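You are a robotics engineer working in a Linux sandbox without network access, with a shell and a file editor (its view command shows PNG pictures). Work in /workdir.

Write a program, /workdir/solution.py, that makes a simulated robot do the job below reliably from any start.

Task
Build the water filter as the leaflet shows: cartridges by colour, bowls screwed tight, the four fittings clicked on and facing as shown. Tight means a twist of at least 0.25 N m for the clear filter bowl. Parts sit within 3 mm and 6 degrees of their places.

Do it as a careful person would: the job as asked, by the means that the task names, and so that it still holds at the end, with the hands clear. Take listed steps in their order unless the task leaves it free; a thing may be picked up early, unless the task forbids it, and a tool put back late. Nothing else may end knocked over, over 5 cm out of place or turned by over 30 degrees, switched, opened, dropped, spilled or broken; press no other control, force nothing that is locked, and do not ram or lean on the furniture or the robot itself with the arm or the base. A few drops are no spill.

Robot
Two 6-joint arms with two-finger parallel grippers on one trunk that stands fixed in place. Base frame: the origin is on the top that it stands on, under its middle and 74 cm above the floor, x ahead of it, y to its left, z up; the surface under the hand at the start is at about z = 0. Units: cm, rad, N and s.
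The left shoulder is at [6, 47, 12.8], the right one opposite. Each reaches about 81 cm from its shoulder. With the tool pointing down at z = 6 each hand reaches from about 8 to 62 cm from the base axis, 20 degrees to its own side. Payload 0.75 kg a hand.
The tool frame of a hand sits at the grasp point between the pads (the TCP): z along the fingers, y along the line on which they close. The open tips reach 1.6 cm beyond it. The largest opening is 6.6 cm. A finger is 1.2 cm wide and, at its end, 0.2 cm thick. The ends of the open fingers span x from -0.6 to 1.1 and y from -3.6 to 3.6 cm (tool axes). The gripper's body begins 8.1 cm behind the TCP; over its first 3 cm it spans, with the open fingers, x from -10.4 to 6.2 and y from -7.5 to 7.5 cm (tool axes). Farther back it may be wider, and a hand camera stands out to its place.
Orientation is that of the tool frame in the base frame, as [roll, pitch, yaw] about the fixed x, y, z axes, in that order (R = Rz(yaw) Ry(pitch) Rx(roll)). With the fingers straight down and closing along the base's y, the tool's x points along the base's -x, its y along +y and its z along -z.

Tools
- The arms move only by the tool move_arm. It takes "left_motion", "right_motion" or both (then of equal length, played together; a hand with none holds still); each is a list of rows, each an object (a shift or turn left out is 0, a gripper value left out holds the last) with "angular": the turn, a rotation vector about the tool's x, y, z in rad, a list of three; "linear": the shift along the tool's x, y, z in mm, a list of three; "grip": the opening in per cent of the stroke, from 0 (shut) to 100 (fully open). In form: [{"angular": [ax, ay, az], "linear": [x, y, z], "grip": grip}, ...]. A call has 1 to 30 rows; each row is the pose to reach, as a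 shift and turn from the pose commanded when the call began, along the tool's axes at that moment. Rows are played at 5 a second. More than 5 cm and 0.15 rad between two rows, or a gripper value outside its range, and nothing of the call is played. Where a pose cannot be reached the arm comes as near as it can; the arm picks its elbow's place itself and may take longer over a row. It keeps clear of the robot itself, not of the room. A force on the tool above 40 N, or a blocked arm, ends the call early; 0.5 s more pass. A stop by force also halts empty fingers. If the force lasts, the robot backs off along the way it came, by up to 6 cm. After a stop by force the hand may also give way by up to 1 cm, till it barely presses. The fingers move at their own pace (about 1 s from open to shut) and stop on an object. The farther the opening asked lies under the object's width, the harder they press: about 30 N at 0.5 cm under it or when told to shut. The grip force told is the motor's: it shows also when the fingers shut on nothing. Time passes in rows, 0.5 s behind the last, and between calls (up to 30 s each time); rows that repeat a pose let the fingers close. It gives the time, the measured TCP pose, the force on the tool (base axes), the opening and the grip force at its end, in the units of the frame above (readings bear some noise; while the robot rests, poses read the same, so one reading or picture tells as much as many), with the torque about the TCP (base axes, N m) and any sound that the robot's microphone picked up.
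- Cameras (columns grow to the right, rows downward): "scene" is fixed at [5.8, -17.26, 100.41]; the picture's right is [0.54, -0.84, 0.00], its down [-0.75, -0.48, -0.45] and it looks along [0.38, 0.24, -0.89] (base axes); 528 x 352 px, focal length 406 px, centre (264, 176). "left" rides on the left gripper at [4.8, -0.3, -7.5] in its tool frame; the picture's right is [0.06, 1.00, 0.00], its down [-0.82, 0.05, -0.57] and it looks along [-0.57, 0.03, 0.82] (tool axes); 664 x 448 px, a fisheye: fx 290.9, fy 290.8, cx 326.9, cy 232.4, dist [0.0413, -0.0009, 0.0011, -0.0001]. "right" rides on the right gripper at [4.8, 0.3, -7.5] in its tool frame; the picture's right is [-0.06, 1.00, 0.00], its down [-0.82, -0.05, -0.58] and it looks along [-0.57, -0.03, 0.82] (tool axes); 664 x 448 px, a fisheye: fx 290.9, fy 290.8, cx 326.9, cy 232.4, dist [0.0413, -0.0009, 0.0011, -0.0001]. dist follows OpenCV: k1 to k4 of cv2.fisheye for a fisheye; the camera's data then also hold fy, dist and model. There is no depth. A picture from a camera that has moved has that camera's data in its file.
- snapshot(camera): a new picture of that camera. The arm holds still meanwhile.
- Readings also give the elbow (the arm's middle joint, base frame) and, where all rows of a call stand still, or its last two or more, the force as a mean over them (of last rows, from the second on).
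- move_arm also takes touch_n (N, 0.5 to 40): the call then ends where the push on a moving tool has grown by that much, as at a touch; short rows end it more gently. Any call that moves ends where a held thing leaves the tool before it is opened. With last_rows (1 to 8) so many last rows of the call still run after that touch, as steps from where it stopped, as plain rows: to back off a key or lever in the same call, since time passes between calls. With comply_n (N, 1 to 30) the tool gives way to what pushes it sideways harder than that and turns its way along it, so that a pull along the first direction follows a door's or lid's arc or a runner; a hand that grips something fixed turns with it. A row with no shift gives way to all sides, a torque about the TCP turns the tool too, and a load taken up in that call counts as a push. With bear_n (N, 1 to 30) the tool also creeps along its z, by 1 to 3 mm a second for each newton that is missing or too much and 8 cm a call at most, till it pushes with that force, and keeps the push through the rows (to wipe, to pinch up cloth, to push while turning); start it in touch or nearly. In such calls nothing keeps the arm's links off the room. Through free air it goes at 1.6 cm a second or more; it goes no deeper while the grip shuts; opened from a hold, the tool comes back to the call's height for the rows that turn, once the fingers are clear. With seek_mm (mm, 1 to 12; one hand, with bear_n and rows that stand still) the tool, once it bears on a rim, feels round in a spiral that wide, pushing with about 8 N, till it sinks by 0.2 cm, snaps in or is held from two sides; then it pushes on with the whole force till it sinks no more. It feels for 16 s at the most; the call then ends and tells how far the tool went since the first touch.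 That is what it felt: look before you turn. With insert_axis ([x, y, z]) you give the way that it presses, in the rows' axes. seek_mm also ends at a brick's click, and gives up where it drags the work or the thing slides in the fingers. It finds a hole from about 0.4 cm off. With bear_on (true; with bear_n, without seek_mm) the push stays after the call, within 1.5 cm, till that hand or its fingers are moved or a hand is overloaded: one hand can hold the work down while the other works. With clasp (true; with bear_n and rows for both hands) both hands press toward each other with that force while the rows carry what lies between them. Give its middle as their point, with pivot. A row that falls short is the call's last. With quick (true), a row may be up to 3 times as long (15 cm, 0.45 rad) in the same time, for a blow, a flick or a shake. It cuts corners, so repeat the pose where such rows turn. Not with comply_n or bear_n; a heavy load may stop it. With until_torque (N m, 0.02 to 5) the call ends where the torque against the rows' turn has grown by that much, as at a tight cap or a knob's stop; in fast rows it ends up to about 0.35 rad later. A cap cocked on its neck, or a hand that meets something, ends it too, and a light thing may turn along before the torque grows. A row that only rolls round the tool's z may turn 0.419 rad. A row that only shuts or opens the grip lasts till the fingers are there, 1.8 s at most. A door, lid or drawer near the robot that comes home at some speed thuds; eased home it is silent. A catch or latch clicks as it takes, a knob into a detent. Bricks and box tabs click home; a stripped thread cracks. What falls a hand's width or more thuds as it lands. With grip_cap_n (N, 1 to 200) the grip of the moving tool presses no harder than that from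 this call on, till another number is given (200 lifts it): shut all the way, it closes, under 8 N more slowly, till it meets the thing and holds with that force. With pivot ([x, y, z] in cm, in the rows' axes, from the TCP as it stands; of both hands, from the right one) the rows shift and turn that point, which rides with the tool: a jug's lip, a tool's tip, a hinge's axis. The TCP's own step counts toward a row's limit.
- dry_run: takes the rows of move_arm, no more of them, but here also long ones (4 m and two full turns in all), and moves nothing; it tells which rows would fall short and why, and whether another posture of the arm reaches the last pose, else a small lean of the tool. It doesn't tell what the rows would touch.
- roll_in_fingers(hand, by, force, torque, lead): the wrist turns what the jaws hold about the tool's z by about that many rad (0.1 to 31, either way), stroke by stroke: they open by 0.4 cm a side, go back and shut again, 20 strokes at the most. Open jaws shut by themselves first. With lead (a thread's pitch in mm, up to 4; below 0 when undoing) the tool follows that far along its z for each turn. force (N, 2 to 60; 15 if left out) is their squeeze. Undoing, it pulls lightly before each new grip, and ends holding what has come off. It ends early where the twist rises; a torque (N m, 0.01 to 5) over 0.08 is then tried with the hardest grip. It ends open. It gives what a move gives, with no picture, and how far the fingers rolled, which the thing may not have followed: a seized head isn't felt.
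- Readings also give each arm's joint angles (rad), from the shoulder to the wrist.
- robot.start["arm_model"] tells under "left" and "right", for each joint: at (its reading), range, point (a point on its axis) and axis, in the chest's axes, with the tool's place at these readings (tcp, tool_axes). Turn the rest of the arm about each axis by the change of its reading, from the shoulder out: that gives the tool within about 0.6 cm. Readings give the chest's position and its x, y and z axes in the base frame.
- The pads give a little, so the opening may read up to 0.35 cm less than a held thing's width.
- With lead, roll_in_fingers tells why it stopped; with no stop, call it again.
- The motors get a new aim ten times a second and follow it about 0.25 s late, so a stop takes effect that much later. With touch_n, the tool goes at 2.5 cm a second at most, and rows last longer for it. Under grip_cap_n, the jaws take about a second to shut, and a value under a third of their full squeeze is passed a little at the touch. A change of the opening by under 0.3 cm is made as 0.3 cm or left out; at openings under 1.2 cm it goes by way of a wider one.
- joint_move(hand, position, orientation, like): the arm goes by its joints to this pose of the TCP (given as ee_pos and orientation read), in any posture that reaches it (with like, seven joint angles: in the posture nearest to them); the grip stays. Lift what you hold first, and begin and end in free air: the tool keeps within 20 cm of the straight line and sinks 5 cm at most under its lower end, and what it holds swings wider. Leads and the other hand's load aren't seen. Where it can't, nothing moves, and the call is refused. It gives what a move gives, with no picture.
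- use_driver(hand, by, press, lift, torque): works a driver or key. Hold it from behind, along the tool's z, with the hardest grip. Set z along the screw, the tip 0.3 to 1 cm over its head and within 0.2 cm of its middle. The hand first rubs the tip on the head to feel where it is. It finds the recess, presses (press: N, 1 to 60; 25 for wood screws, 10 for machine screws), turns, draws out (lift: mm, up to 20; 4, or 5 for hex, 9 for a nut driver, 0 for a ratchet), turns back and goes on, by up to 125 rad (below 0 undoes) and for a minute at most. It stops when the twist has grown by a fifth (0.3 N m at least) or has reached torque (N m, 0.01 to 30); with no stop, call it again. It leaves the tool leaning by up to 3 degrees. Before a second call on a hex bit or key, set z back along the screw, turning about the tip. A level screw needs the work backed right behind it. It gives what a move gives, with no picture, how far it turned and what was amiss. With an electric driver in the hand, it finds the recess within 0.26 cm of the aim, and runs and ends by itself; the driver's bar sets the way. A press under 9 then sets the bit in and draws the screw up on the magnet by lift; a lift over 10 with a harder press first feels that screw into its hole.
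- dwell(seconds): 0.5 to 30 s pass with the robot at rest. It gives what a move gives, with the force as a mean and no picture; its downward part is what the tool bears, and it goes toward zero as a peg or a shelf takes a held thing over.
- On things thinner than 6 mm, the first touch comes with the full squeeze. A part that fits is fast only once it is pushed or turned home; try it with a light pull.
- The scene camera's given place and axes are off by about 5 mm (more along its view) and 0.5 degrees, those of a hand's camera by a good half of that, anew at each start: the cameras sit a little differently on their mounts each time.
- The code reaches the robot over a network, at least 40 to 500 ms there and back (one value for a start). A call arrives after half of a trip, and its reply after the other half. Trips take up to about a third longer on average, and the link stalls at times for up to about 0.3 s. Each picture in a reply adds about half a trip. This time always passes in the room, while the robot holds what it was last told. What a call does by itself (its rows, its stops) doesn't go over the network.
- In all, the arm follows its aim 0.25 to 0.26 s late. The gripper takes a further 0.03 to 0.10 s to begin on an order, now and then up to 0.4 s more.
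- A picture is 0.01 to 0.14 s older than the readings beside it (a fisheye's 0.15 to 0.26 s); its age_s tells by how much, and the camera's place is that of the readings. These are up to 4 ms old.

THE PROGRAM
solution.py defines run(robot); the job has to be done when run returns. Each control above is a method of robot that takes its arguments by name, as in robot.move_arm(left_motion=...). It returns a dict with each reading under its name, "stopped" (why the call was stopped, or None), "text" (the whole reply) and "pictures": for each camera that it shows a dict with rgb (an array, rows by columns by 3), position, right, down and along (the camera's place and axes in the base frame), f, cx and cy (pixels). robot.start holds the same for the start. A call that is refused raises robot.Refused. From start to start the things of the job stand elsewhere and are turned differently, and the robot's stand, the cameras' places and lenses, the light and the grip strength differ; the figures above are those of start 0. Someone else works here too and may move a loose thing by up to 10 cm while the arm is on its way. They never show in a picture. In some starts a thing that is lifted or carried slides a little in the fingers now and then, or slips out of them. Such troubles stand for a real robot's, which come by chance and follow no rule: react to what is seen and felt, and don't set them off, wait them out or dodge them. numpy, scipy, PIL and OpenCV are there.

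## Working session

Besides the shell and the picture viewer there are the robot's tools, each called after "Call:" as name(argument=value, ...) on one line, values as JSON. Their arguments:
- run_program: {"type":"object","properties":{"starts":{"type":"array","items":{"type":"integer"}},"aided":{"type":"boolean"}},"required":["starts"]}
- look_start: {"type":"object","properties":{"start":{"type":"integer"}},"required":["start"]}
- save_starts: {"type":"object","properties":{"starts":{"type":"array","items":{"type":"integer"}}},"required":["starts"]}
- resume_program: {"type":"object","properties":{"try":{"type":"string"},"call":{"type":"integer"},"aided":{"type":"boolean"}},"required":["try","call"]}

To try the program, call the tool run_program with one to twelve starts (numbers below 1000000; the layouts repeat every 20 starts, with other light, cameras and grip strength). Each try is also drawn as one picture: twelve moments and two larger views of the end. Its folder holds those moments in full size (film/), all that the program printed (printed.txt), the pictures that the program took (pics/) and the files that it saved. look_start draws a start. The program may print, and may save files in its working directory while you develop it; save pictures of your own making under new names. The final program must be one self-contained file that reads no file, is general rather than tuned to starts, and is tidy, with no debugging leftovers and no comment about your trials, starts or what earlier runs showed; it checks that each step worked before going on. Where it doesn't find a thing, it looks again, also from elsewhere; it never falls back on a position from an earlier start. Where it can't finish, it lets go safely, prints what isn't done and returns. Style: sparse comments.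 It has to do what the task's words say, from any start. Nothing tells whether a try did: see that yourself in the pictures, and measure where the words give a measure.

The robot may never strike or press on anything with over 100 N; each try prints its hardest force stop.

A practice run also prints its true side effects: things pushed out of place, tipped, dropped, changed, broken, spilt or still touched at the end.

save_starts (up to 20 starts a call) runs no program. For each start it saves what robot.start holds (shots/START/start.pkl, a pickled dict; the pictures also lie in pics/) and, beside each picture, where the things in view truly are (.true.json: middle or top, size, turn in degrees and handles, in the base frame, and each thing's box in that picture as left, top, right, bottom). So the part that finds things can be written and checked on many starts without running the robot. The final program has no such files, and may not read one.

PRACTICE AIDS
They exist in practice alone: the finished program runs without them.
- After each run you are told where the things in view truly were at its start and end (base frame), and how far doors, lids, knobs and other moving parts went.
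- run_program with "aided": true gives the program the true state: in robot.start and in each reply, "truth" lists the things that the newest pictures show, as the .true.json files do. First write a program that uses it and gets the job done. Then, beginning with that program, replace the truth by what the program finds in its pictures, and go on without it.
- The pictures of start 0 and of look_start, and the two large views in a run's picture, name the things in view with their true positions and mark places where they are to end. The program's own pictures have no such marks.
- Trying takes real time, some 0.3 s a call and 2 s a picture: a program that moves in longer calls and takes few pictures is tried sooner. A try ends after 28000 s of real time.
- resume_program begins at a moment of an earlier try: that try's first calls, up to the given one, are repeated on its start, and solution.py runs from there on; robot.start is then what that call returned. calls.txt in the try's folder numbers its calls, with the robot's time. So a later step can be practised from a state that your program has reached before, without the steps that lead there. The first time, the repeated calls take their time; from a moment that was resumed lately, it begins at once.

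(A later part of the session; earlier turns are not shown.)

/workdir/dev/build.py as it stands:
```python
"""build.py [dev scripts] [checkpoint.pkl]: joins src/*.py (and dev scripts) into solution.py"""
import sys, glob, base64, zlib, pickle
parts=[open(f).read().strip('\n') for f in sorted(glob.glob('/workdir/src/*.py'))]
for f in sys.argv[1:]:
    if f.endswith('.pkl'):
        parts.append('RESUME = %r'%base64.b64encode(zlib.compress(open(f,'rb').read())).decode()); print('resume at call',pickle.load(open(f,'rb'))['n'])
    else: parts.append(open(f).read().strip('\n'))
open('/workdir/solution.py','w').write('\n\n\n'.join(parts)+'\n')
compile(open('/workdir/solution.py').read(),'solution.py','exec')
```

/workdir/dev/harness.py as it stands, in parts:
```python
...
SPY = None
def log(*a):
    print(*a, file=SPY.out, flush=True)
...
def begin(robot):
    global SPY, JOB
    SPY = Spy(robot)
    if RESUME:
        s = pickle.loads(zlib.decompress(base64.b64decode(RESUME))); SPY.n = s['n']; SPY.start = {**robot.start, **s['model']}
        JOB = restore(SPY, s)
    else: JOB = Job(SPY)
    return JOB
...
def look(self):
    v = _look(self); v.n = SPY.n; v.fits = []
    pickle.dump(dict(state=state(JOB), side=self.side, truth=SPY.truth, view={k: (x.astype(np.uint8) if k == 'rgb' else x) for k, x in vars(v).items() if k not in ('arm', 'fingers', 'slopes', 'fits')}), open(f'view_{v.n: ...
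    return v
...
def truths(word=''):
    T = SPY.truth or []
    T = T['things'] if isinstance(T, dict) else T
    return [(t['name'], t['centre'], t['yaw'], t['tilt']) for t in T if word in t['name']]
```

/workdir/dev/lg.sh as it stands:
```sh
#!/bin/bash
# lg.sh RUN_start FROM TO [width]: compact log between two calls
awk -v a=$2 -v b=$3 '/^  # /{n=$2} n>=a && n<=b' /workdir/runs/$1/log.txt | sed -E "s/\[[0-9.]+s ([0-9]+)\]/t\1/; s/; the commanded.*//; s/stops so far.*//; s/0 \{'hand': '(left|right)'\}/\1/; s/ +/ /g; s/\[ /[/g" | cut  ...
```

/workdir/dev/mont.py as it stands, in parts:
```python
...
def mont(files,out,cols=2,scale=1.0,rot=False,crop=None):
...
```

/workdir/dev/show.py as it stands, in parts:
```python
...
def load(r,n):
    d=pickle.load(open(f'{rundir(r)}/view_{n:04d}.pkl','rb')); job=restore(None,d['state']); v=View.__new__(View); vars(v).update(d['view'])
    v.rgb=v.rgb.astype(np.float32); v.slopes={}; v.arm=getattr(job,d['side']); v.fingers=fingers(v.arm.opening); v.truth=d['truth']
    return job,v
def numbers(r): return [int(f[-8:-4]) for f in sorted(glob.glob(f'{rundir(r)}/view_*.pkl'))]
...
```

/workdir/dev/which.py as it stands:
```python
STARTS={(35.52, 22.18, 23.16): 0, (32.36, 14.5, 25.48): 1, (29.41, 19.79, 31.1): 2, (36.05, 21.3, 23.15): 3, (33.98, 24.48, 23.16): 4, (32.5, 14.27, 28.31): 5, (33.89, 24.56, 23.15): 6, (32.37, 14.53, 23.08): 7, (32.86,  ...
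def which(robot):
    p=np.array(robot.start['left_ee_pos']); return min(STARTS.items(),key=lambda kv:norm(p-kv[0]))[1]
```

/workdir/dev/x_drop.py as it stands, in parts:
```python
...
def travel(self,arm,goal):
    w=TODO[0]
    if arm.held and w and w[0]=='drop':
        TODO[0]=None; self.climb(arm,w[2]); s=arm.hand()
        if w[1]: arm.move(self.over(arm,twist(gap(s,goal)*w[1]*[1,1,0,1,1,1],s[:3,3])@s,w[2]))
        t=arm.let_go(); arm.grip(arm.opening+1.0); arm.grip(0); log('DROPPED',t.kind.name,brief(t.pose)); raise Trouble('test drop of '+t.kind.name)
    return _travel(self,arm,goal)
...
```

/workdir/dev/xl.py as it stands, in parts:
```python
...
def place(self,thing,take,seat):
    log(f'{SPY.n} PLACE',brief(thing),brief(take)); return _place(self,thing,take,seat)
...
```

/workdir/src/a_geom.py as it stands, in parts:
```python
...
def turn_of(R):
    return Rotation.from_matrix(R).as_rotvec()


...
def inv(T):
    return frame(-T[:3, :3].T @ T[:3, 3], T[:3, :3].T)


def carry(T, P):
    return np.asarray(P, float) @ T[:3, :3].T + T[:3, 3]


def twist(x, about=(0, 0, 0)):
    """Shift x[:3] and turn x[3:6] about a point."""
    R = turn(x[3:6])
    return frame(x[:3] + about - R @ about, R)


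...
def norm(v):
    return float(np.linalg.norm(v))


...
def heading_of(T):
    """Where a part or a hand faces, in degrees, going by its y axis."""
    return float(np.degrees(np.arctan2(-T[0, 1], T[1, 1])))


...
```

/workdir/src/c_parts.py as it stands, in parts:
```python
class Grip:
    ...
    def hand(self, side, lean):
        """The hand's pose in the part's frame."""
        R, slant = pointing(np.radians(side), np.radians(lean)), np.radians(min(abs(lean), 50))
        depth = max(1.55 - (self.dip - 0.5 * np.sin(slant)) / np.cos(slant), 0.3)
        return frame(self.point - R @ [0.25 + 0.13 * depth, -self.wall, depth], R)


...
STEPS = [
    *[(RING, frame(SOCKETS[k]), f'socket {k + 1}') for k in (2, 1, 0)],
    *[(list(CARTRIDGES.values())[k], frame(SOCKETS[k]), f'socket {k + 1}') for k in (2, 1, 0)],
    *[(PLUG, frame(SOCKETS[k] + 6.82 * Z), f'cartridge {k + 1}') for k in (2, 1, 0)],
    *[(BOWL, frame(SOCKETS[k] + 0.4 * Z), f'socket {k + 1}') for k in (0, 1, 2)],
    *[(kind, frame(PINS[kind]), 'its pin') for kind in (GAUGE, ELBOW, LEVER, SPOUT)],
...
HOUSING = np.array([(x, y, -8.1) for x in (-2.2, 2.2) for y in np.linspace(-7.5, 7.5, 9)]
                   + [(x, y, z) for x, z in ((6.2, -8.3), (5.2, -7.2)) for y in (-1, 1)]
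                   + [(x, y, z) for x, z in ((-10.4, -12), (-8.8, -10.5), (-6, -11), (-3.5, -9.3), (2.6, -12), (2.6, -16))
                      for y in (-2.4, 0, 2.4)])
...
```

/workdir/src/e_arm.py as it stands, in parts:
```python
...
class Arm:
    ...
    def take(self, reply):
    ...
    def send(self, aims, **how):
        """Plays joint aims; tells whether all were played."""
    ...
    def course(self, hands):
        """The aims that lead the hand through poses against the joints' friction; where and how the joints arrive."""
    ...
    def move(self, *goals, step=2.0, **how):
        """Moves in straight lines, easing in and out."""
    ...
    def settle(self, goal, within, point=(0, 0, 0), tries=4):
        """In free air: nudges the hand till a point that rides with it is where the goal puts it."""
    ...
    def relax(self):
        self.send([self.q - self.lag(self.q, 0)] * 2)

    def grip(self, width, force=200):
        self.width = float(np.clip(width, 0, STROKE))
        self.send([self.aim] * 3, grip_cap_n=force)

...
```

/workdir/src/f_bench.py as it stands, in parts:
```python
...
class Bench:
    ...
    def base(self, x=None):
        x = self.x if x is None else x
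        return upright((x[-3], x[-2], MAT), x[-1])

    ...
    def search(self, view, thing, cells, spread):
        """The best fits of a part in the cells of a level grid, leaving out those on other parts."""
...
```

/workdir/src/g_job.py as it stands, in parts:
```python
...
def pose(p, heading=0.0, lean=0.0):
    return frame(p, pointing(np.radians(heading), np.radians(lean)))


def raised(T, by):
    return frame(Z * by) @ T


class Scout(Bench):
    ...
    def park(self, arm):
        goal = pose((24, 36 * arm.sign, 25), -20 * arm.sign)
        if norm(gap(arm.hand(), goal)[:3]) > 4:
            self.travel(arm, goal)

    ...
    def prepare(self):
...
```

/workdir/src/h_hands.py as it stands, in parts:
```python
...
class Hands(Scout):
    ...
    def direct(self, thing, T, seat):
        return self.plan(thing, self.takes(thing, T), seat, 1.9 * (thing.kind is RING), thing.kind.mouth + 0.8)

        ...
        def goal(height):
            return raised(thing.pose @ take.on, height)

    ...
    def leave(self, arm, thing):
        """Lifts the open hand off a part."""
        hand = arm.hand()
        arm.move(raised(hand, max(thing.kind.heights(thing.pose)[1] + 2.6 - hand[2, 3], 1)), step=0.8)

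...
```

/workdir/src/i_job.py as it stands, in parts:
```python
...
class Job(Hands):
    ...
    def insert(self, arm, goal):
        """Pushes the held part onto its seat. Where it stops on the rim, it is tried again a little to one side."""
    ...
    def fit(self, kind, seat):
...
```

View /workdir/v/a.png

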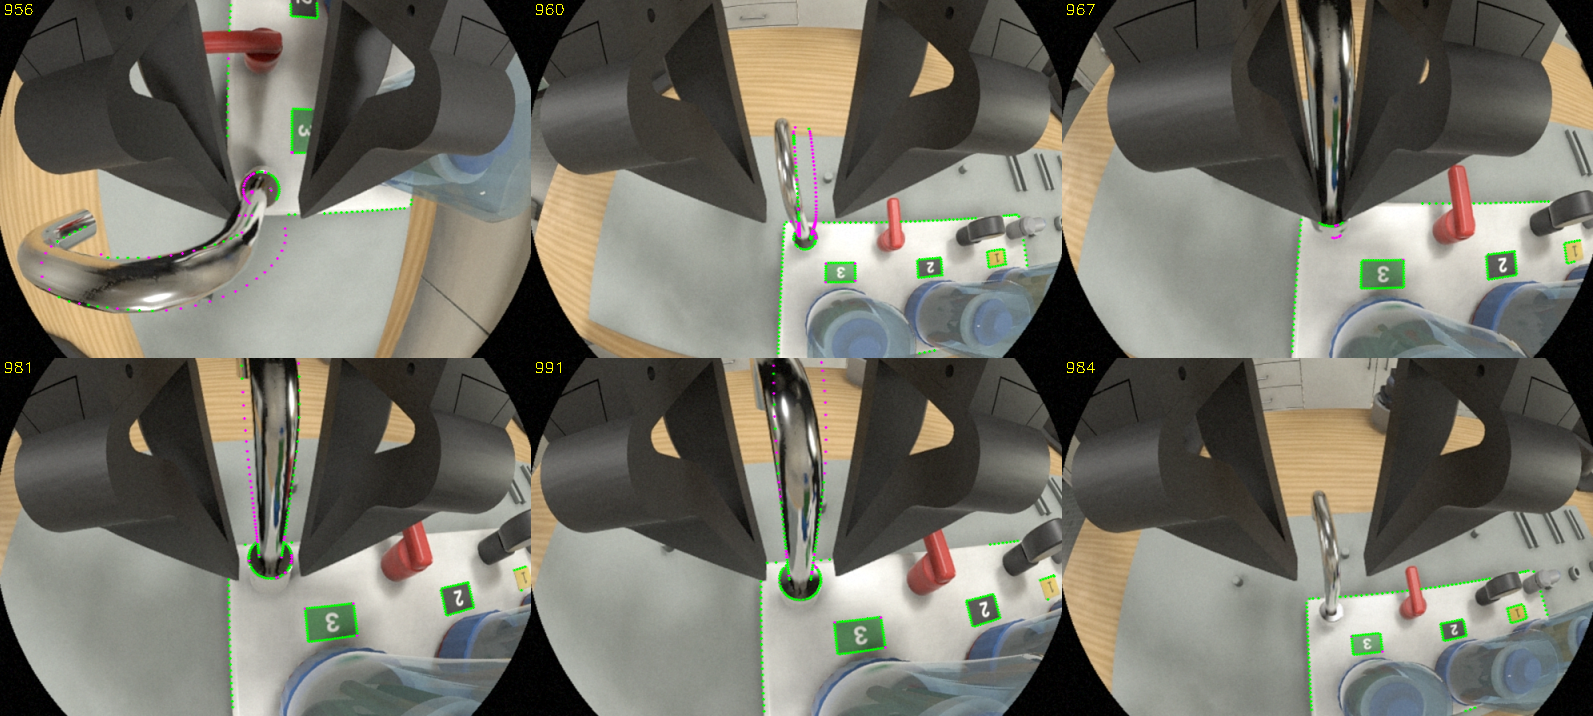

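```bash
cd /workdir; cat > /tmp/x_a.py <<'E'
def mapping(job):
    arm=job.left; job.park(job.right); job.travel(arm,pose((30,30,22),0,0)); res=[]
    for az,z,lean,rel in product((-40,-5),(3,16),(-20,0,20,40),(-135,-90,-45,0,45,90,135,180)):
        if (az==-5 or z==16) and lean not in (0,20): continue
        T0=arm.chain.pose(arm.aim); rs=np.arange(34,5,-1.0); d=np.array([np.cos(np.radians(az)),np.sin(np.radians(az)),0])
        P=[pose(np.r_[(arm.chain.shoulder+34*d)[:2],20],az+rel/2,lean)]+[pose(np.r_[(arm.chain.shoulder+r*d)[:2],z],az+rel,lean) for r in rs]
        rows=[{'linear':(10*(inv(T0)@T)[:3,3]).tolist(),'angular':turn_of((inv(T0)@T)[:3,:3]).tolist()} for T in P]
        try: t=SPY.r.dry_run(left_motion=rows)['text']
        except SPY.Refused as e: t='REFUSED '+str(e)
        log('MAP',az,z,lean,rel,repr(t[:260]))
def twist_test(job,k):
    kind,seat,_=STEPS[k]; job.fit(kind,seat); thing=next(t for t in job.things if t.kind is kind)
    thing.place(job.base()@seat); take=job.direct(thing,thing.pose,seat); arm=take.arm; goal=lambda h: raised(thing.pose@take.on,h)
    arm.width=take.grip.opening; job.travel(arm,goal(kind.top+3.6-take.on[2,3]-1)); job.look(arm); arm.move(goal(0.45),step=0.8); job.look(arm); arm.settle(goal(0),0.08,1.0*Z); arm.grip(0)
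    s0=arm.hand(); axis=(job.base()@seat)[:3,3]; job.look(arm); log('TWIST0',truths(kind.name),truths('base'))
    for j in range(10):
        aims,_,_=arm.course([twist(np.r_[0,0,0,0,0,np.radians(1.5*(j+1))],axis)@s0]); arm.send(aims*3); job.look(arm)
        log('TWIST',j,round(heading_of(arm.hand())-heading_of(s0),2),arm.torque,truths(kind.name),truths('base'))
        if abs(arm.torque[2])>0.45: break
    arm.relax(); arm.grip(take.grip.opening); job.look(arm); job.leave(arm,thing); job.look(arm); log('TWISTEND',truths(kind.name),truths('base'))
def run(robot):
    job=begin(robot); w=which(robot)
    if w==9: return mapping(job)
    job.prepare(); twist_test(job,{1:14,2:15,3:12}[w])
E
python3 dev/build.py dev/harness.py dev/xl.py dev/which.py /tmp/x_a.py
```

```text
(no output)
```

Call:
run_program(starts=[9,1,2,3], aided=true)

```text
start 9: the program ran to its end; ended at 13 s after 84 calls; force stops 0; side effects: none; picture: runs/032_start9/film.png
truly, at the start (base frame, cm): water filter base middle [31.4, 0.5, 3.3], turned -89.0 degrees; red seal ring middle [18.1, 33.8, 2.0], turned -89.0 degrees; yellow filter cartridge middle [34.6, 26.5, 4.9], turned -89.0 degrees; blue end plug middle [26.6, 33.9, 2.3], turned -89.0 degrees; red seal ring middle [18.1, 26.3, 2.0], turned -89.0 degrees; black filter cartridge middle [34.6, 34.0, 4.9], turned -89.0 degrees; blue end plug middle [26.6, 26.4, 2.3], turned -89.0 degrees; red seal ring middle [18.2, 18.8, 2.0], turned -89.0 degrees; green filter cartridge middle [34.7, 19.0, 4.9], turned -89.0 degrees; blue end plug middle [26.7, 18.9, 2.3], turned -89.0 degrees; clear filter bowl middle [34.6, -19.5, 5.8], turned -89.0 degrees; clear filter bowl middle [34.8, -29.5, 5.8], turned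 -89.0 degrees; clear filter bowl middle [25.8, -33.1, 5.8], turned -89.0 degrees; grey inlet elbow middle [18.3, 9.1, 2.6], turned -89.0 degrees; filter gauge middle [18.4, -0.7, 3.7], turned -89.0 degrees; red filter lever middle [18.6, -9.2, 2.5], turned -89.0 degrees
truly, at the end (base frame, cm): water filter base middle [31.4, 0.5, 3.3], turned -89.0 degrees; red seal ring middle [18.1, 33.8, 2.0], turned -89.0 degrees; yellow filter cartridge middle [34.6, 26.5, 4.9], turned -89.0 degrees; blue end plug middle [26.6, 33.9, 2.3], turned -89.0 degrees; red seal ring middle [18.1, 26.3, 2.0], turned -89.0 degrees; black filter cartridge middle [34.6, 34.0, 4.9], turned -89.0 degrees; blue end plug middle [26.6, 26.4, 2.3], turned -89.0 degrees; red seal ring middle [18.2, 18.8, 2.0], turned -89.0 degrees; green filter cartridge middle [34.7, 19.0, 4.9], turned -89.0 degrees; blue end plug middle [26.7, 18.9, 2.3], turned -89.0 degrees; clear filter bowl middle [34.6, -19.5, 5.8], turned -89.0 degrees; clear filter bowl middle [34.8, -29.5, 5.8], turned -89.0 degrees; clear filter bowl middle [25.8, -33.1, 5.8], turned -89.0 degrees; grey inlet elbow middle [18.3, 9.1, 2.6], turned -89.0 degrees; filter gauge middle [18.4, -0.7, 3.7], turned -89.0 degrees; red filter lever middle [18.6, -9.2, 2.5], turned -89.0 degrees

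start 1: the program ran to its end; ended at 189 s after 111 calls; force stops 0; side effects: none; picture: runs/032_start1/film.png
truly, at the start (base frame, cm): water filter base middle [34.7, -2.5, 3.3], turned -93.0 degrees; red seal ring middle [23.5, 31.6, 2.0], turned -93.0 degrees; yellow filter cartridge middle [39.6, 23.3, 4.9], turned -93.0 degrees; blue end plug middle [32.0, 31.2, 2.3], turned -93.0 degrees; red seal ring middle [23.1, 24.2, 2.0], turned -93.0 degrees; black filter cartridge middle [40.0, 30.8, 4.9], turned -93.0 degrees; blue end plug middle [31.6, 23.7, 2.3], turned -93.0 degrees; red seal ring middle [22.7, 16.7, 2.0], turned -93.0 degrees; green filter cartridge middle [39.2, 15.8, 4.9], turned -93.0 degrees; blue end plug middle [31.2, 16.2, 2.3], turned -93.0 degrees; clear filter bowl middle [36.7, -22.6, 5.8], turned -93.0 degrees; clear filter bowl middle [36.2, -32.6, 5.8], turned -93.0 degrees; clear filter bowl middle [27.0, -35.6, 5.8], turned -93.0 degrees; grey inlet elbow middle [22.2, 7.0, 2.6], turned -93.0 degrees; filter gauge middle [21.7, -2.8, 3.7], turned -93.0 degrees; red filter lever middle [21.4, -11.3, 2.5], turned -93.0 degrees
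truly, at the end (base frame, cm): water filter base middle [34.7, -2.5, 3.3], turned -93.0 degrees; red seal ring middle [23.5, 31.6, 2.0], turned -93.0 degrees; yellow filter cartridge middle [39.6, 23.3, 4.9], turned -93.0 degrees; blue end plug middle [32.0, 31.2, 2.3], turned -93.0 degrees; red seal ring middle [23.1, 24.2, 2.0], turned -93.0 degrees; black filter cartridge middle [40.0, 30.8, 4.9], turned -93.0 degrees; blue end plug middle [31.6, 23.7, 2.3], turned -93.0 degrees; red seal ring middle [22.7, 16.7, 2.0], turned -93.0 degrees; green filter cartridge middle [39.2, 15.8, 4.9], turned -93.0 degrees; blue end plug middle [31.2, 16.2, 2.3], turned -93.0 degrees; clear filter bowl middle [36.7, -22.6, 5.8], turned -93.0 degrees; clear filter bowl middle [36.2, -32.6, 5.8], turned -93.0 degrees; clear filter bowl middle [27.0, -35.6, 5.8], turned -93.0 degrees; grey inlet elbow middle [22.2, 7.0, 2.6], turned -93.0 degrees; filter gauge middle [21.7, -2.8, 3.7], turned -93.0 degrees; red filter lever middle [28.9, -6.5, 5.1], turned -92.0 degrees

start 2: the program ran to its end; ended at 213 s after 113 calls; force stops 0; side effects: none; picture: runs/032_start2/film.png
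truly, at the start (base frame, cm): water filter base middle [39.8, -0.6, 3.3], turned -88.0 degrees; red seal ring middle [25.8, 32.6, 2.0], turned -88.0 degrees; yellow filter cartridge middle [42.5, 25.5, 4.9], turned -88.0 degrees; blue end plug middle [34.3, 32.8, 2.3], turned -88.0 degrees; red seal ring middle [26.0, 25.1, 2.0], turned -88.0 degrees; black filter cartridge middle [42.3, 33.0, 4.9], turned -88.0 degrees; blue end plug middle [34.5, 25.3, 2.3], turned -88.0 degrees; red seal ring middle [26.3, 17.6, 2.0], turned -88.0 degrees; green filter cartridge middle [42.7, 18.0, 4.9], turned -88.0 degrees; blue end plug middle [34.7, 17.8, 2.3], turned -88.0 degrees; clear filter bowl middle [43.3, -20.5, 5.8], turned -88.0 degrees; clear filter bowl middle [43.6, -30.5, 5.8], turned -88.0 degrees; clear filter bowl middle [34.7, -34.2, 5.8], turned -88.0 degrees; grey inlet elbow middle [26.5, 7.9, 2.6], turned -88.0 degrees; filter gauge middle [26.8, -1.9, 3.7], turned -88.0 degrees; red filter lever middle [27.1, -10.4, 2.5], turned -88.0 degrees
truly, at the end (base frame, cm): water filter base middle [39.8, -0.6, 3.3], turned -88.0 degrees; red seal ring middle [25.8, 32.6, 2.0], turned -88.0 degrees; yellow filter cartridge middle [42.5, 25.5, 4.9], turned -88.0 degrees; blue end plug middle [34.3, 32.8, 2.3], turned -88.0 degrees; red seal ring middle [26.0, 25.1, 2.0], turned -88.0 degrees; black filter cartridge middle [42.3, 33.0, 4.9], turned -88.0 degrees; blue end plug middle [34.5, 25.3, 2.3], turned -88.0 degrees; red seal ring middle [26.3, 17.6, 2.0], turned -88.0 degrees; green filter cartridge middle [42.7, 18.0, 4.9], turned -88.0 degrees; blue end plug middle [34.7, 17.8, 2.3], turned -88.0 degrees; clear filter bowl middle [43.3,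 -20.5, 5.8], turned -88.0 degrees; clear filter bowl middle [43.6, -30.5, 5.8], turned -88.0 degrees; clear filter bowl middle [34.7, -34.2, 5.8], turned -88.0 degrees; grey inlet elbow middle [26.5, 7.9, 2.6], turned -88.0 degrees; filter gauge middle [26.8, -1.9, 3.7], turned -88.0 degrees; red filter lever middle [27.1, -10.4, 2.5], turned -88.0 degrees

start 3: the program crashed; ended at 173 s after 79 calls; force stops 0; side effects: none; picture: runs/032_start3/film.png
truly, at the start (base frame, cm): water filter base middle [34.3, -3.6, 3.3], turned -90.0 degrees; red seal ring middle [21.4, 30.0, 2.0], turned -90.0 degrees; yellow filter cartridge middle [37.8, 22.4, 4.9], turned -90.0 degrees; blue end plug middle [29.9, 29.9, 2.3], turned -90.0 degrees; red seal ring middle [21.3, 22.5, 2.0], turned -90.0 degrees; black filter cartridge middle [37.9, 29.9, 4.9], turned -90.0 degrees; blue end plug middle [29.8, 22.4, 2.3], turned -90.0 degrees; red seal ring middle [21.3, 15.0, 2.0], turned -90.0 degrees; green filter cartridge middle [37.8, 14.9, 4.9], turned -90.0 degrees; blue end plug middle [29.8, 14.9, 2.3], turned -90.0 degrees; clear filter bowl middle [37.3, -23.6, 5.8], turned -90.0 degrees; clear filter bowl middle [37.3, -33.6, 5.8], turned -90.0 degrees; clear filter bowl middle [28.3, -37.1, 5.8], turned -90.0 degrees; grey inlet elbow middle [21.3, 5.3, 2.6], turned -90.0 degrees; filter gauge middle [21.3, -4.5, 3.7], turned -90.0 degrees; red filter lever middle [21.4, -13.0, 2.5], turned -90.0 degrees
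truly, at the end (base frame, cm): water filter base middle [34.3, -3.6, 3.3], turned -90.0 degrees; red seal ring middle [21.4, 30.0, 2.0], turned -90.0 degrees; yellow filter cartridge middle [37.8, 22.4, 4.9], turned -90.0 degrees; blue end plug middle [29.9, 29.9, 2.3], turned -90.0 degrees; red seal ring middle [21.3, 22.5, 2.0], turned -90.0 degrees; black filter cartridge middle [37.9, 29.9, 4.9], turned -90.0 degrees; blue end plug middle [29.8, 22.4, 2.3], turned -90.0 degrees; red seal ring middle [21.3, 15.0, 2.0], turned -90.0 degrees; green filter cartridge middle [37.8, 14.9, 4.9], turned -90.0 degrees; blue end plug middle [29.8, 14.9, 2.3], turned -90.0 degrees; clear filter bowl middle [37.3, -23.6, 5.8], turned -90.0 degrees; clear filter bowl middle [37.3, -33.6, 5.8], turned -90.0 degrees; clear filter bowl middle [28.3, -37.1, 5.8], turned -90.0 degrees; grey inlet elbow middle [21.3, 5.3, 2.6], turned -90.0 degrees; filter gauge middle [29.9, 0.7, 6.3], turned -90.0 degrees; red filter lever middle [21.4, -13.0, 2.5], turned -90.0 degrees
Traceback (most recent call last):
  File "solution.py", line 1701, in run
    job.prepare(); twist_test(job,{1:14,2:15,3:12}[w])
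                   ~~~~~~~~~~^^^^^^^^^^^^^^^^^^^^^^^^^
  File "solution.py", line 1691, in twist_test
    arm.width=take.grip.opening; job.travel(arm,goal(kind.top+3.6-take.on[2,3]-1)); job.look(arm); arm.move(goal(0.45),step=0.8); job.look(arm); arm.settle(goal(0),0.08,1.0*Z); arm.grip(0)
                                 ~~~~~~~~~~^^^^^^^^^^^^^^^^^^^^^^^^^^^^^^^^^^^^^^^
  File "solution.py", line 1643, in g
    try: r=f(self,*a,**k)
           ~^^^^^^^^^^^^^
  File "solution.py", line 1068, in travel
    raise Trouble(f'the {arm.side} arm was stopped on its way')
<run_path>.Trouble: the left arm was stopped on its way
```

```bash
cd /workdir; grep -h TWIST runs/032_start1/log.txt runs/032_start2/log.txt | cut -c1-170; grep -h 'REVIEW' runs/032_start2/log.txt | cut -c1-150; dev/lg.sh 032_start3 74 80 260 | tail -8; grep MAP runs/032_start9/log.txt | cut -c1-250 | head -8
```

```text
TWIST0 [('red filter lever', [28.9, -6.5, 5.1], -92.0, 0)] [('water filter base', [34.7, -2.5, 3.3], -93.0, 0)]
TWIST 0 0.97 [ 0.23 -0.24 -0.17] [('red filter lever', [28.9, -6.5, 5.1], -92.0, 0)] [('water filter base', [34.7, -2.5, 3.3], -93.0, 0)]
TWIST 1 2.51 [-0.38  0.11 -0.13] [('red filter lever', [28.9, -6.5, 5.1], -92.0, 0)] [('water filter base', [34.7, -2.5, 3.3], -93.0, 0)]
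TWIST 2 3.71 [ 0.14 -0.13 -0.18] [('red filter lever', [28.9, -6.5, 5.1], -92.0, 0)] [('water filter base', [34.7, -2.5, 3.3], -93.0, 0)]
TWIST 3 5.56 [ 0.23 -0.21 -0.15] [('red filter lever', [28.9, -6.5, 5.1], -92.0, 0)] [('water filter base', [34.7, -2.5, 3.3], -93.0, 0)]
TWIST 4 7.25 [-0.36  0.16 -0.12] [('red filter lever', [28.9, -6.5, 5.1], -92.0, 0)] [('water filter base', [34.7, -2.5, 3.3], -93.0, 0)]
TWIST 5 8.46 [ 0.22 -0.25 -0.15] [('red filter lever', [28.9, -6.5, 5.1], -92.0, 0)] [('water filter base', [34.7, -2.5, 3.3], -93.0, 0)]
TWIST 6 10.05 [ 0.27 -0.07 -0.16] [('red filter lever', [28.9, -6.5, 5.1], -92.0, 0)] [('water filter base', [34.7, -2.5, 3.3], -93.0, 0)]
TWIST 7 11.56 [ 0.2  -0.06 -0.12] [('red filter lever', [28.9, -6.5, 5.1], -92.0, 0)] [('water filter base', [34.7, -2.5, 3.3], -93.0, 0)]
TWIST 8 13.17 [ 0.28 -0.22 -0.08] [('red filter lever', [28.9, -6.5, 5.1], -92.0, 0)] [('water filter base', [34.7, -2.5, 3.3], -93.0, 0)]
TWIST 9 14.52 [-0.26  0.22 -0.14] [('red filter lever', [28.9, -6.5, 5.1], -92.0, 0)] [('water filter base', [34.7, -2.5, 3.3], -93.0, 0)]
TWISTEND [('red filter lever', [28.9, -6.5, 5.1], -92.0, 0)] [('water filter base', [34.7, -2.5, 3.3], -93.0, 0)]
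TWIST0 [] [('water filter base', [39.8, -0.6, 3.3], -88.0, 0)]
TWIST 0 0.92 [-0.18  0.14 -0.1 ] [] [('water filter base', [39.8, -0.6, 3.3], -88.0, 0)]
TWIST 1 2.78 [-0.32  0.12 -0.11] [] [('water filter base', [39.8, -0.6, 3.3], -88.0, 0)]
TWIST 2 4.1 [-0.21  0.22 -0.13] [] [('water filter base', [39.8, -0.6, 3.3], -88.0, 0)]
TWIST 3 5.85 [-0.28  0.08 -0.11] [] [('water filter base', [39.8, -0.6, 3.3], -88.0, 0)]
TWIST 4 7.22 [-0.23  0.23 -0.15] [] [('water filter base', [39.8, -0.6, 3.3], -88.0, 0)]
TWIST 5 8.85 [-0.01 -0.09 -0.05] [] [('water filter base', [39.8, -0.6, 3.3], -88.0, 0)]
TWIST 6 10.07 [ 0.03 -0.07 -0.1 ] [] [('water filter base', [39.8, -0.6, 3.3], -88.0, 0)]
TWIST 7 11.49 [-0.27  0.14 -0.09] [] [('water filter base', [39.8, -0.6, 3.3], -88.0, 0)]
TWIST 8 13.29 [-0.27  0.08 -0.11] [] [('water filter base', [39.8, -0.6, 3.3], -88.0, 0)]
TWIST 9 14.45 [-0.27  0.07 -0.08] [] [('water filter base', [39.8, -0.6, 3.3], -88.0, 0)]
TWISTEND [] [('water filter base', [39.8, -0.6, 3.3], -88.0, 0)]
70 REVIEW spout [-0.31  0.02  0.09] tilt 0.3 yaw -0.5 truth None base [39.77 -0.7   1.7 ] [('water filter base', [39.8, -0.6, 3.3], -88.0, 0)]
80 REVIEW spout [-0.08 -0.   -0.08] tilt 2.3 yaw 2.9 truth None base [39.77 -0.69  1.71] [('water filter base', [39.8, -0.6, 3.3], -88.0, 0)]
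 fit 77 gauge 0.98 113 |x|=0.2 [0.13 0.07 -0.13 0.04 -0.04 -0.04]
 # 78 t169 move_arm 5 [29.87, 0.03, 12.43] F [-2.2, -4.6, -0.9] T [-0.04, 0.09, 0.0] o 5.14 0.0 
78 REVIEW gauge [0.02 0.02 -0.04] tilt 0.1 yaw -0.2 truth ('filter gauge', [29.9, 0.7, 6.3], -90.0, 0) base [34.72 -3.78 -0.37] [('water filter base', [34.3, -3.6, 3.3], -90.0, 0)]
78 push_home (gauge[30.37 0.56 3.56]t0h-1 [-4.41 4.3 2.6 ]t0h-0) -> None
78 advance (gauge[30.37 0.56 3.56]t0h-1 [-4.41 4.3 2.6 ]t0h-0) -> False
78 advance (gauge[30.37 0.56 3.56]t0h-1 [-4.41 4.3 2.6 ]t0h-0) -> True
 # 79 t173 move_arm 28 [29.36, 13.0, 16.81] F [-6.0, 33.1, 1.8] T [-2.07, 0.02, 0.22] o 4.83 0.1 left hand out of reach, approached as far as the arm can: row 16 (row 16: the arm would meet the other arm; short by 1.1 cm and 0.017 rad)
!! 79 travel: Trouble the left arm was stopped on its way
MAP -40 3 -20 -135 "left hand would fall short: row 18, 19, 20, 21, 22, 23, 24, 25, 26, 27, 28, 29, 30 (row 18: the arm would meet the robot's body; short by 1.2 cm and 0.0 rad; no clear posture reaches the last pose from here)"
MAP -40 3 -20 -90 "left hand would fall short: row 19, 20, 21, 22, 23, 24, 25, 26, 27, 28, 29, 30 (row 19: the arm would meet the robot's body; short by 0.8 cm and 0.0 rad; no clear posture reaches the last pose from here)"
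MAP -40 3 -20 -45 "left hand would fall short: row 21, 22, 23, 24, 25, 26, 27, 28, 29, 30 (row 21: the arm would meet the robot's body; short by 0.5 cm and 0.0 rad; no clear posture reaches the last pose from here)"
MAP -40 3 -20 0 "left hand would fall short: row 25, 26, 27, 28, 29, 30 (row 25: the arm would meet the robot's body; short by 1.1 cm and 0.0 rad; no clear posture reaches the last pose from here)"
MAP -40 3 -20 45 "left hand would fall short: row 21, 22, 23, 24, 25, 26, 27, 28, 29, 30 (row 21: the arm would meet the robot's body; short by 0.9 cm and 0.0 rad; no clear posture reaches the last pose from here)"
MAP -40 3 -20 90 "left hand would fall short: row 19, 20, 21, 22, 23, 24, 25, 26, 27, 28, 29, 30 (row 19: the arm would meet the robot's body; short by 0.8 cm and 0.0 rad; no clear posture reaches the last pose from here)"
MAP -40 3 -20 135 "left hand would fall short: row 18, 19, 20, 21, 22, 23, 24, 25, 26, 27, 28, 29, 30 (row 18: the arm would meet the robot's body; short by 0.9 cm and 0.0 rad; no clear posture reaches the last pose from here)"
MAP -40 3 -20 180 'left hand would fall short: row 3, 4, 5, 6, 7, 9, 10, 12, 13, 14, 15, 16, 17, 18, 19, 20, 21, 22, 23, 24, 25, 26, 27, 28, 29, 30 (row 3: joint 6 at its end (1 is at the shoulder); short by 0.6 cm and 0.017 rad; no clear posture rea
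```

```bash
cd /workdir; cat > /tmp/m.py <<'E'
import re,sys; sys.path.insert(0,'/workdir/dev')
from show import *
rows=[]
for l in open('/workdir/runs/032_start9/log.txt'):
    if not l.startswith('MAP'): continue
    az,z,lean,rel=map(int,l.split()[1:5]); m=re.search(r'\(row (\d+): ([^;]*); short by ([\d.]+)',l)
    if not m: print(az,z,lean,rel,l[20:120].strip()); continue
    r=34-(int(m[1])-2)+float(m[3])*('body' in m[2]); d=np.array([np.cos(np.radians(az)),np.sin(np.radians(az)),0])
    T=pose(np.r_[r*d[:2],z],az+rel,lean); P=carry(T,HOUSING); k=np.argmin(np.linalg.norm(P[:,:2],axis=1)); w=T[:3,3]-20*T[:3,2]
    print(az,z,lean,rel,f'r={r:.1f}',m[2][:22],f'housing {norm(P[k,:2]):.1f} z {P[k,2]:.1f} wrist {norm(w[:2]):.1f} {norm(w-12.8*Z):.1f} body {norm((T[:3,3]-8*T[:3,2])[:2]):.1f}')
E
python3 /tmp/m.py
```

```text
-40 3 -20 -135 r=19.2 the arm would meet the housing 10.6 z 9.9 wrist 15.2 17.6 body 17.4
-40 3 -20 -90 r=17.8 the arm would meet the housing 10.3 z 11.4 wrist 19.1 21.1 body 18.0
-40 3 -20 -45 r=15.5 the arm would meet the housing 12.2 z 11.4 wrist 20.9 22.8 body 17.5
-40 3 -20 0 r=12.1 the arm would meet the housing 9.2 z 12.9 wrist 18.9 21.0 body 14.8
-40 3 -20 45 r=15.9 the arm would meet the housing 12.5 z 11.4 wrist 21.3 23.1 body 17.9
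-40 3 -20 90 r=17.8 the arm would meet the housing 10.3 z 11.4 wrist 19.1 21.1 body 18.0
-40 3 -20 135 r=18.9 the arm would meet the housing 10.3 z 9.9 wrist 14.9 17.4 body 17.1
-40 3 -20 180 r=33.0 joint 6 at its end (1  housing 19.1 z 10.7 wrist 26.2 27.7 body 30.3
-40 3 0 -135 r=17.6 the arm would meet the housing 10.3 z 15.0 wrist 17.6 20.3 body 17.6
-40 3 0 -90 r=17.6 the arm would meet the housing 10.3 z 11.1 wrist 17.6 20.3 body 17.6
-40 3 0 -45 r=17.5 the arm would meet the housing 11.3 z 11.1 wrist 17.5 20.3 body 17.5
-40 3 0 0 r=13.6 the arm would meet the housing 7.5 z 11.3 wrist 13.6 17.0 body 13.6
-40 3 0 45 r=17.7 the arm would meet the housing 11.5 z 11.1 wrist 17.7 20.4 body 17.7
-40 3 0 90 r=17.6 the arm would meet the housing 10.3 z 11.1 wrist 17.6 20.3 body 17.6
-40 3 0 135 r=17.4 the arm would meet the housing 10.1 z 15.0 wrist 17.4 20.2 body 17.4
-40 3 0 180 r=34.0 joint 6 at its end (1  housing 23.6 z 15.0 wrist 34.0 35.5 body 34.0
-40 3 20 -135 r=15.7 the arm would meet the housing 10.3 z 17.8 wrist 21.1 22.9 body 17.7
-40 3 20 -90 r=17.8 the arm would meet the housing 10.3 z 11.4 wrist 19.1 21.1 body 18.0
-40 3 20 -45 r=18.9 the arm would meet the housing 10.3 z 9.9 wrist 14.9 17.4 body 17.1
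-40 3 20 0 r=19.9 the arm would meet the housing 11.3 z 8.7 wrist 13.1 15.9 body 17.2
-40 3 20 45 r=18.9 the arm would meet the housing 10.3 z 9.9 wrist 14.9 17.4 body 17.1
-40 3 20 90 r=17.8 the arm would meet the housing 10.3 z 11.4 wrist 19.1 21.1 body 18.0
-40 3 20 135 r=15.3 the arm would meet the housing 9.9 z 17.8 wrist 20.7 22.6 body 17.3
-40 3 20 180 r=34.0 joint 6 at its end (1  housing 28.3 z 17.8 wrist 40.8 41.8 body 36.7
-40 3 40 -135 r=14.9 the arm would meet the housing 13.1 z 18.9 wrist 25.7 26.2 body 18.9
-40 3 40 -90 r=17.6 the arm would meet the housing 10.7 z 10.6 wrist 21.8 22.5 body 18.3
-40 3 40 -45 r=21.5 the arm would meet the housing 11.3 z 7.8 wrist 15.4 16.3 body 18.2
-40 3 40 0 r=22.1 the arm would meet the housing 9.8 z 13.6 wrist 9.2 10.8 body 17.0
-40 3 40 45 r=21.6 the arm would meet the housing 11.4 z 7.8 wrist 15.5 16.4 body 18.3
-40 3 40 90 r=17.5 the arm would meet the housing 10.6 z 10.6 wrist 21.7 22.4 body 18.2
-40 3 40 135 r=14.6 the arm would meet the housing 12.8 z 18.9 wrist 25.4 26.0 body 18.6
-40 3 40 180 r=34.0 joint 6 at its end (1  housing 33.7 z 18.9 wrist 46.9 47.2 body 39.1
-40 16 0 -135 very row is in reach'
-40 16 0 -90 ery row is in reach'
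-40 16 0 -45 ery row is in reach'
-40 16 0 0 y row is in reach'
-40 16 0 45 ry row is in reach'
-40 16 0 90 ry row is in reach'
-40 16 0 135 ery row is in reach'
-40 16 0 180 r=34.0 joint 6 at its end (1  housing 23.6 z 28.0 wrist 34.0 41.2 body 34.0
-40 16 20 -135 every row is in reach'
-40 16 20 -90 r=6.8 the arm would meet the housing 1.0 z 24.4 wrist 9.6 24.0 body 7.3
-40 16 20 -45 r=8.5 the arm would meet the housing 1.2 z 22.9 wrist 6.1 22.8 body 6.8
-40 16 20 0 ry row is in reach'
-40 16 20 45 r=8.6 the arm would meet the housing 1.3 z 22.9 wrist 6.1 22.8 body 6.9
-40 16 20 90 r=7.1 the arm would meet the housing 0.8 z 24.4 wrist 9.9 24.1 body 7.6
-40 16 20 135 very row is in reach'
-40 16 20 180 r=34.0 joint 6 at its end (1  housing 28.3 z 30.8 wrist 40.8 46.4 body 36.7
-5 3 0 -135 r=17.1 the arm would meet the housing 9.8 z 15.0 wrist 17.1 19.9 body 17.1
-5 3 0 -90 r=17.2 the arm would meet the housing 9.9 z 11.1 wrist 17.2 20.0 body 17.2
-5 3 0 -45 r=17.4 the arm would meet the housing 11.2 z 11.1 wrist 17.4 20.2 body 17.4
-5 3 0 0 r=13.7 the arm would meet the housing 7.6 z 11.3 wrist 13.7 17.1 body 13.7
-5 3 0 45 r=17.2 the arm would meet the housing 11.0 z 11.1 wrist 17.2 20.0 body 17.2
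-5 3 0 90 r=17.1 the arm would meet the housing 9.8 z 11.1 wrist 17.1 19.9 body 17.1
-5 3 0 135 r=17.3 the arm would meet the housing 10.0 z 15.0 wrist 17.3 20.1 body 17.3
-5 3 0 180 r=34.0 joint 6 at its end (1  housing 23.6 z 15.0 wrist 34.0 35.5 body 34.0
-5 3 20 -135 r=15.6 the arm would meet the housing 10.2 z 17.8 wrist 21.0 22.8 body 17.6
-5 3 20 -90 r=17.0 the arm would meet the housing 9.5 z 11.4 wrist 18.3 20.4 body 17.2
-5 3 20 -45 r=18.4 the arm would meet the housing 9.9 z 9.9 wrist 14.4 17.0 body 16.6
-5 3 20 0 r=18.9 the arm would meet the housing 10.3 z 8.7 wrist 12.1 15.0 body 16.2
-5 3 20 45 r=18.0 the arm would meet the housing 9.5 z 9.9 wrist 14.0 16.7 body 16.2
-5 3 20 90 r=17.2 the arm would meet the housing 9.7 z 11.4 wrist 18.5 20.6 body 17.4
-5 3 20 135 r=15.8 the arm would meet the housing 10.4 z 17.8 wrist 21.2 23.0 body 17.8
-5 3 20 180 r=34.0 joint 6 at its end (1  housing 28.3 z 17.8 wrist 40.8 41.8 body 36.7
-5 16 0 -135 ery row is in reach'
-5 16 0 -90 ry row is in reach'
-5 16 0 -45 ry row is in reach'
-5 16 0 0 row is in reach'
-5 16 0 45 y row is in reach'
-5 16 0 90 y row is in reach'
-5 16 0 135 ry row is in reach'
-5 16 0 180 r=34.0 joint 6 at its end (1  housing 23.6 z 28.0 wrist 34.0 41.2 body 34.0
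-5 16 20 -135 very row is in reach'
-5 16 20 -90 r=6.8 the arm would meet the housing 1.0 z 24.4 wrist 9.6 24.0 body 7.3
-5 16 20 -45 r=8.4 the arm would meet the housing 1.1 z 22.9 wrist 6.0 22.8 body 6.7
-5 16 20 0 y row is in reach'
-5 16 20 45 r=8.8 the arm would meet the housing 1.5 z 22.9 wrist 6.3 22.9 body 7.1
-5 16 20 90 r=7.0 the arm would meet the housing 0.9 z 24.4 wrist 9.8 24.1 body 7.5
-5 16 20 135 ery row is in reach'
-5 16 20 180 r=34.0 joint 6 at its end (1  housing 28.3 z 30.8 wrist 40.8 46.4 body 36.7
```

```bash
cd /workdir; cat > /tmp/c.py <<'E'
import sys; sys.path.insert(0,'/workdir/dev')
from show import *
ims=[]
for r,n in (('031_start11',788),('031_start11',800),('031_start11',984),('031_start13',numbers('031_start13')[-3]),('031_start8',numbers('031_start8')[-3]),('030_start9',numbers('030_start9')[-1])):
    job,v=load(r,n); L=cv2.GaussianBlur(np.log(v.rgb+12),(0,0),0.8)
    g=np.hypot(cv2.Sobel(L,cv2.CV_32F,1,0),cv2.Sobel(L,cv2.CV_32F,0,1)).max(2)/8
    disc=lambda k: cv2.getStructuringElement(cv2.MORPH_ELLIPSE,(k,k))
    m=cv2.morphologyEx(cv2.morphologyEx(np.clip(g/0.05,0,1),cv2.MORPH_CLOSE,disc(5)),cv2.MORPH_OPEN,disc(7))
    a=np.hstack([v.rgb[::-1,::-1][100:,130:560],np.repeat(255*m[::-1,::-1,None][100:,130:560],3,2)]).astype(np.uint8); ims.append(np.ascontiguousarray(a))
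mont(ims,'/workdir/v/a.png',cols=2)
E
python3 /tmp/c.py
```

```text
(no output)
```

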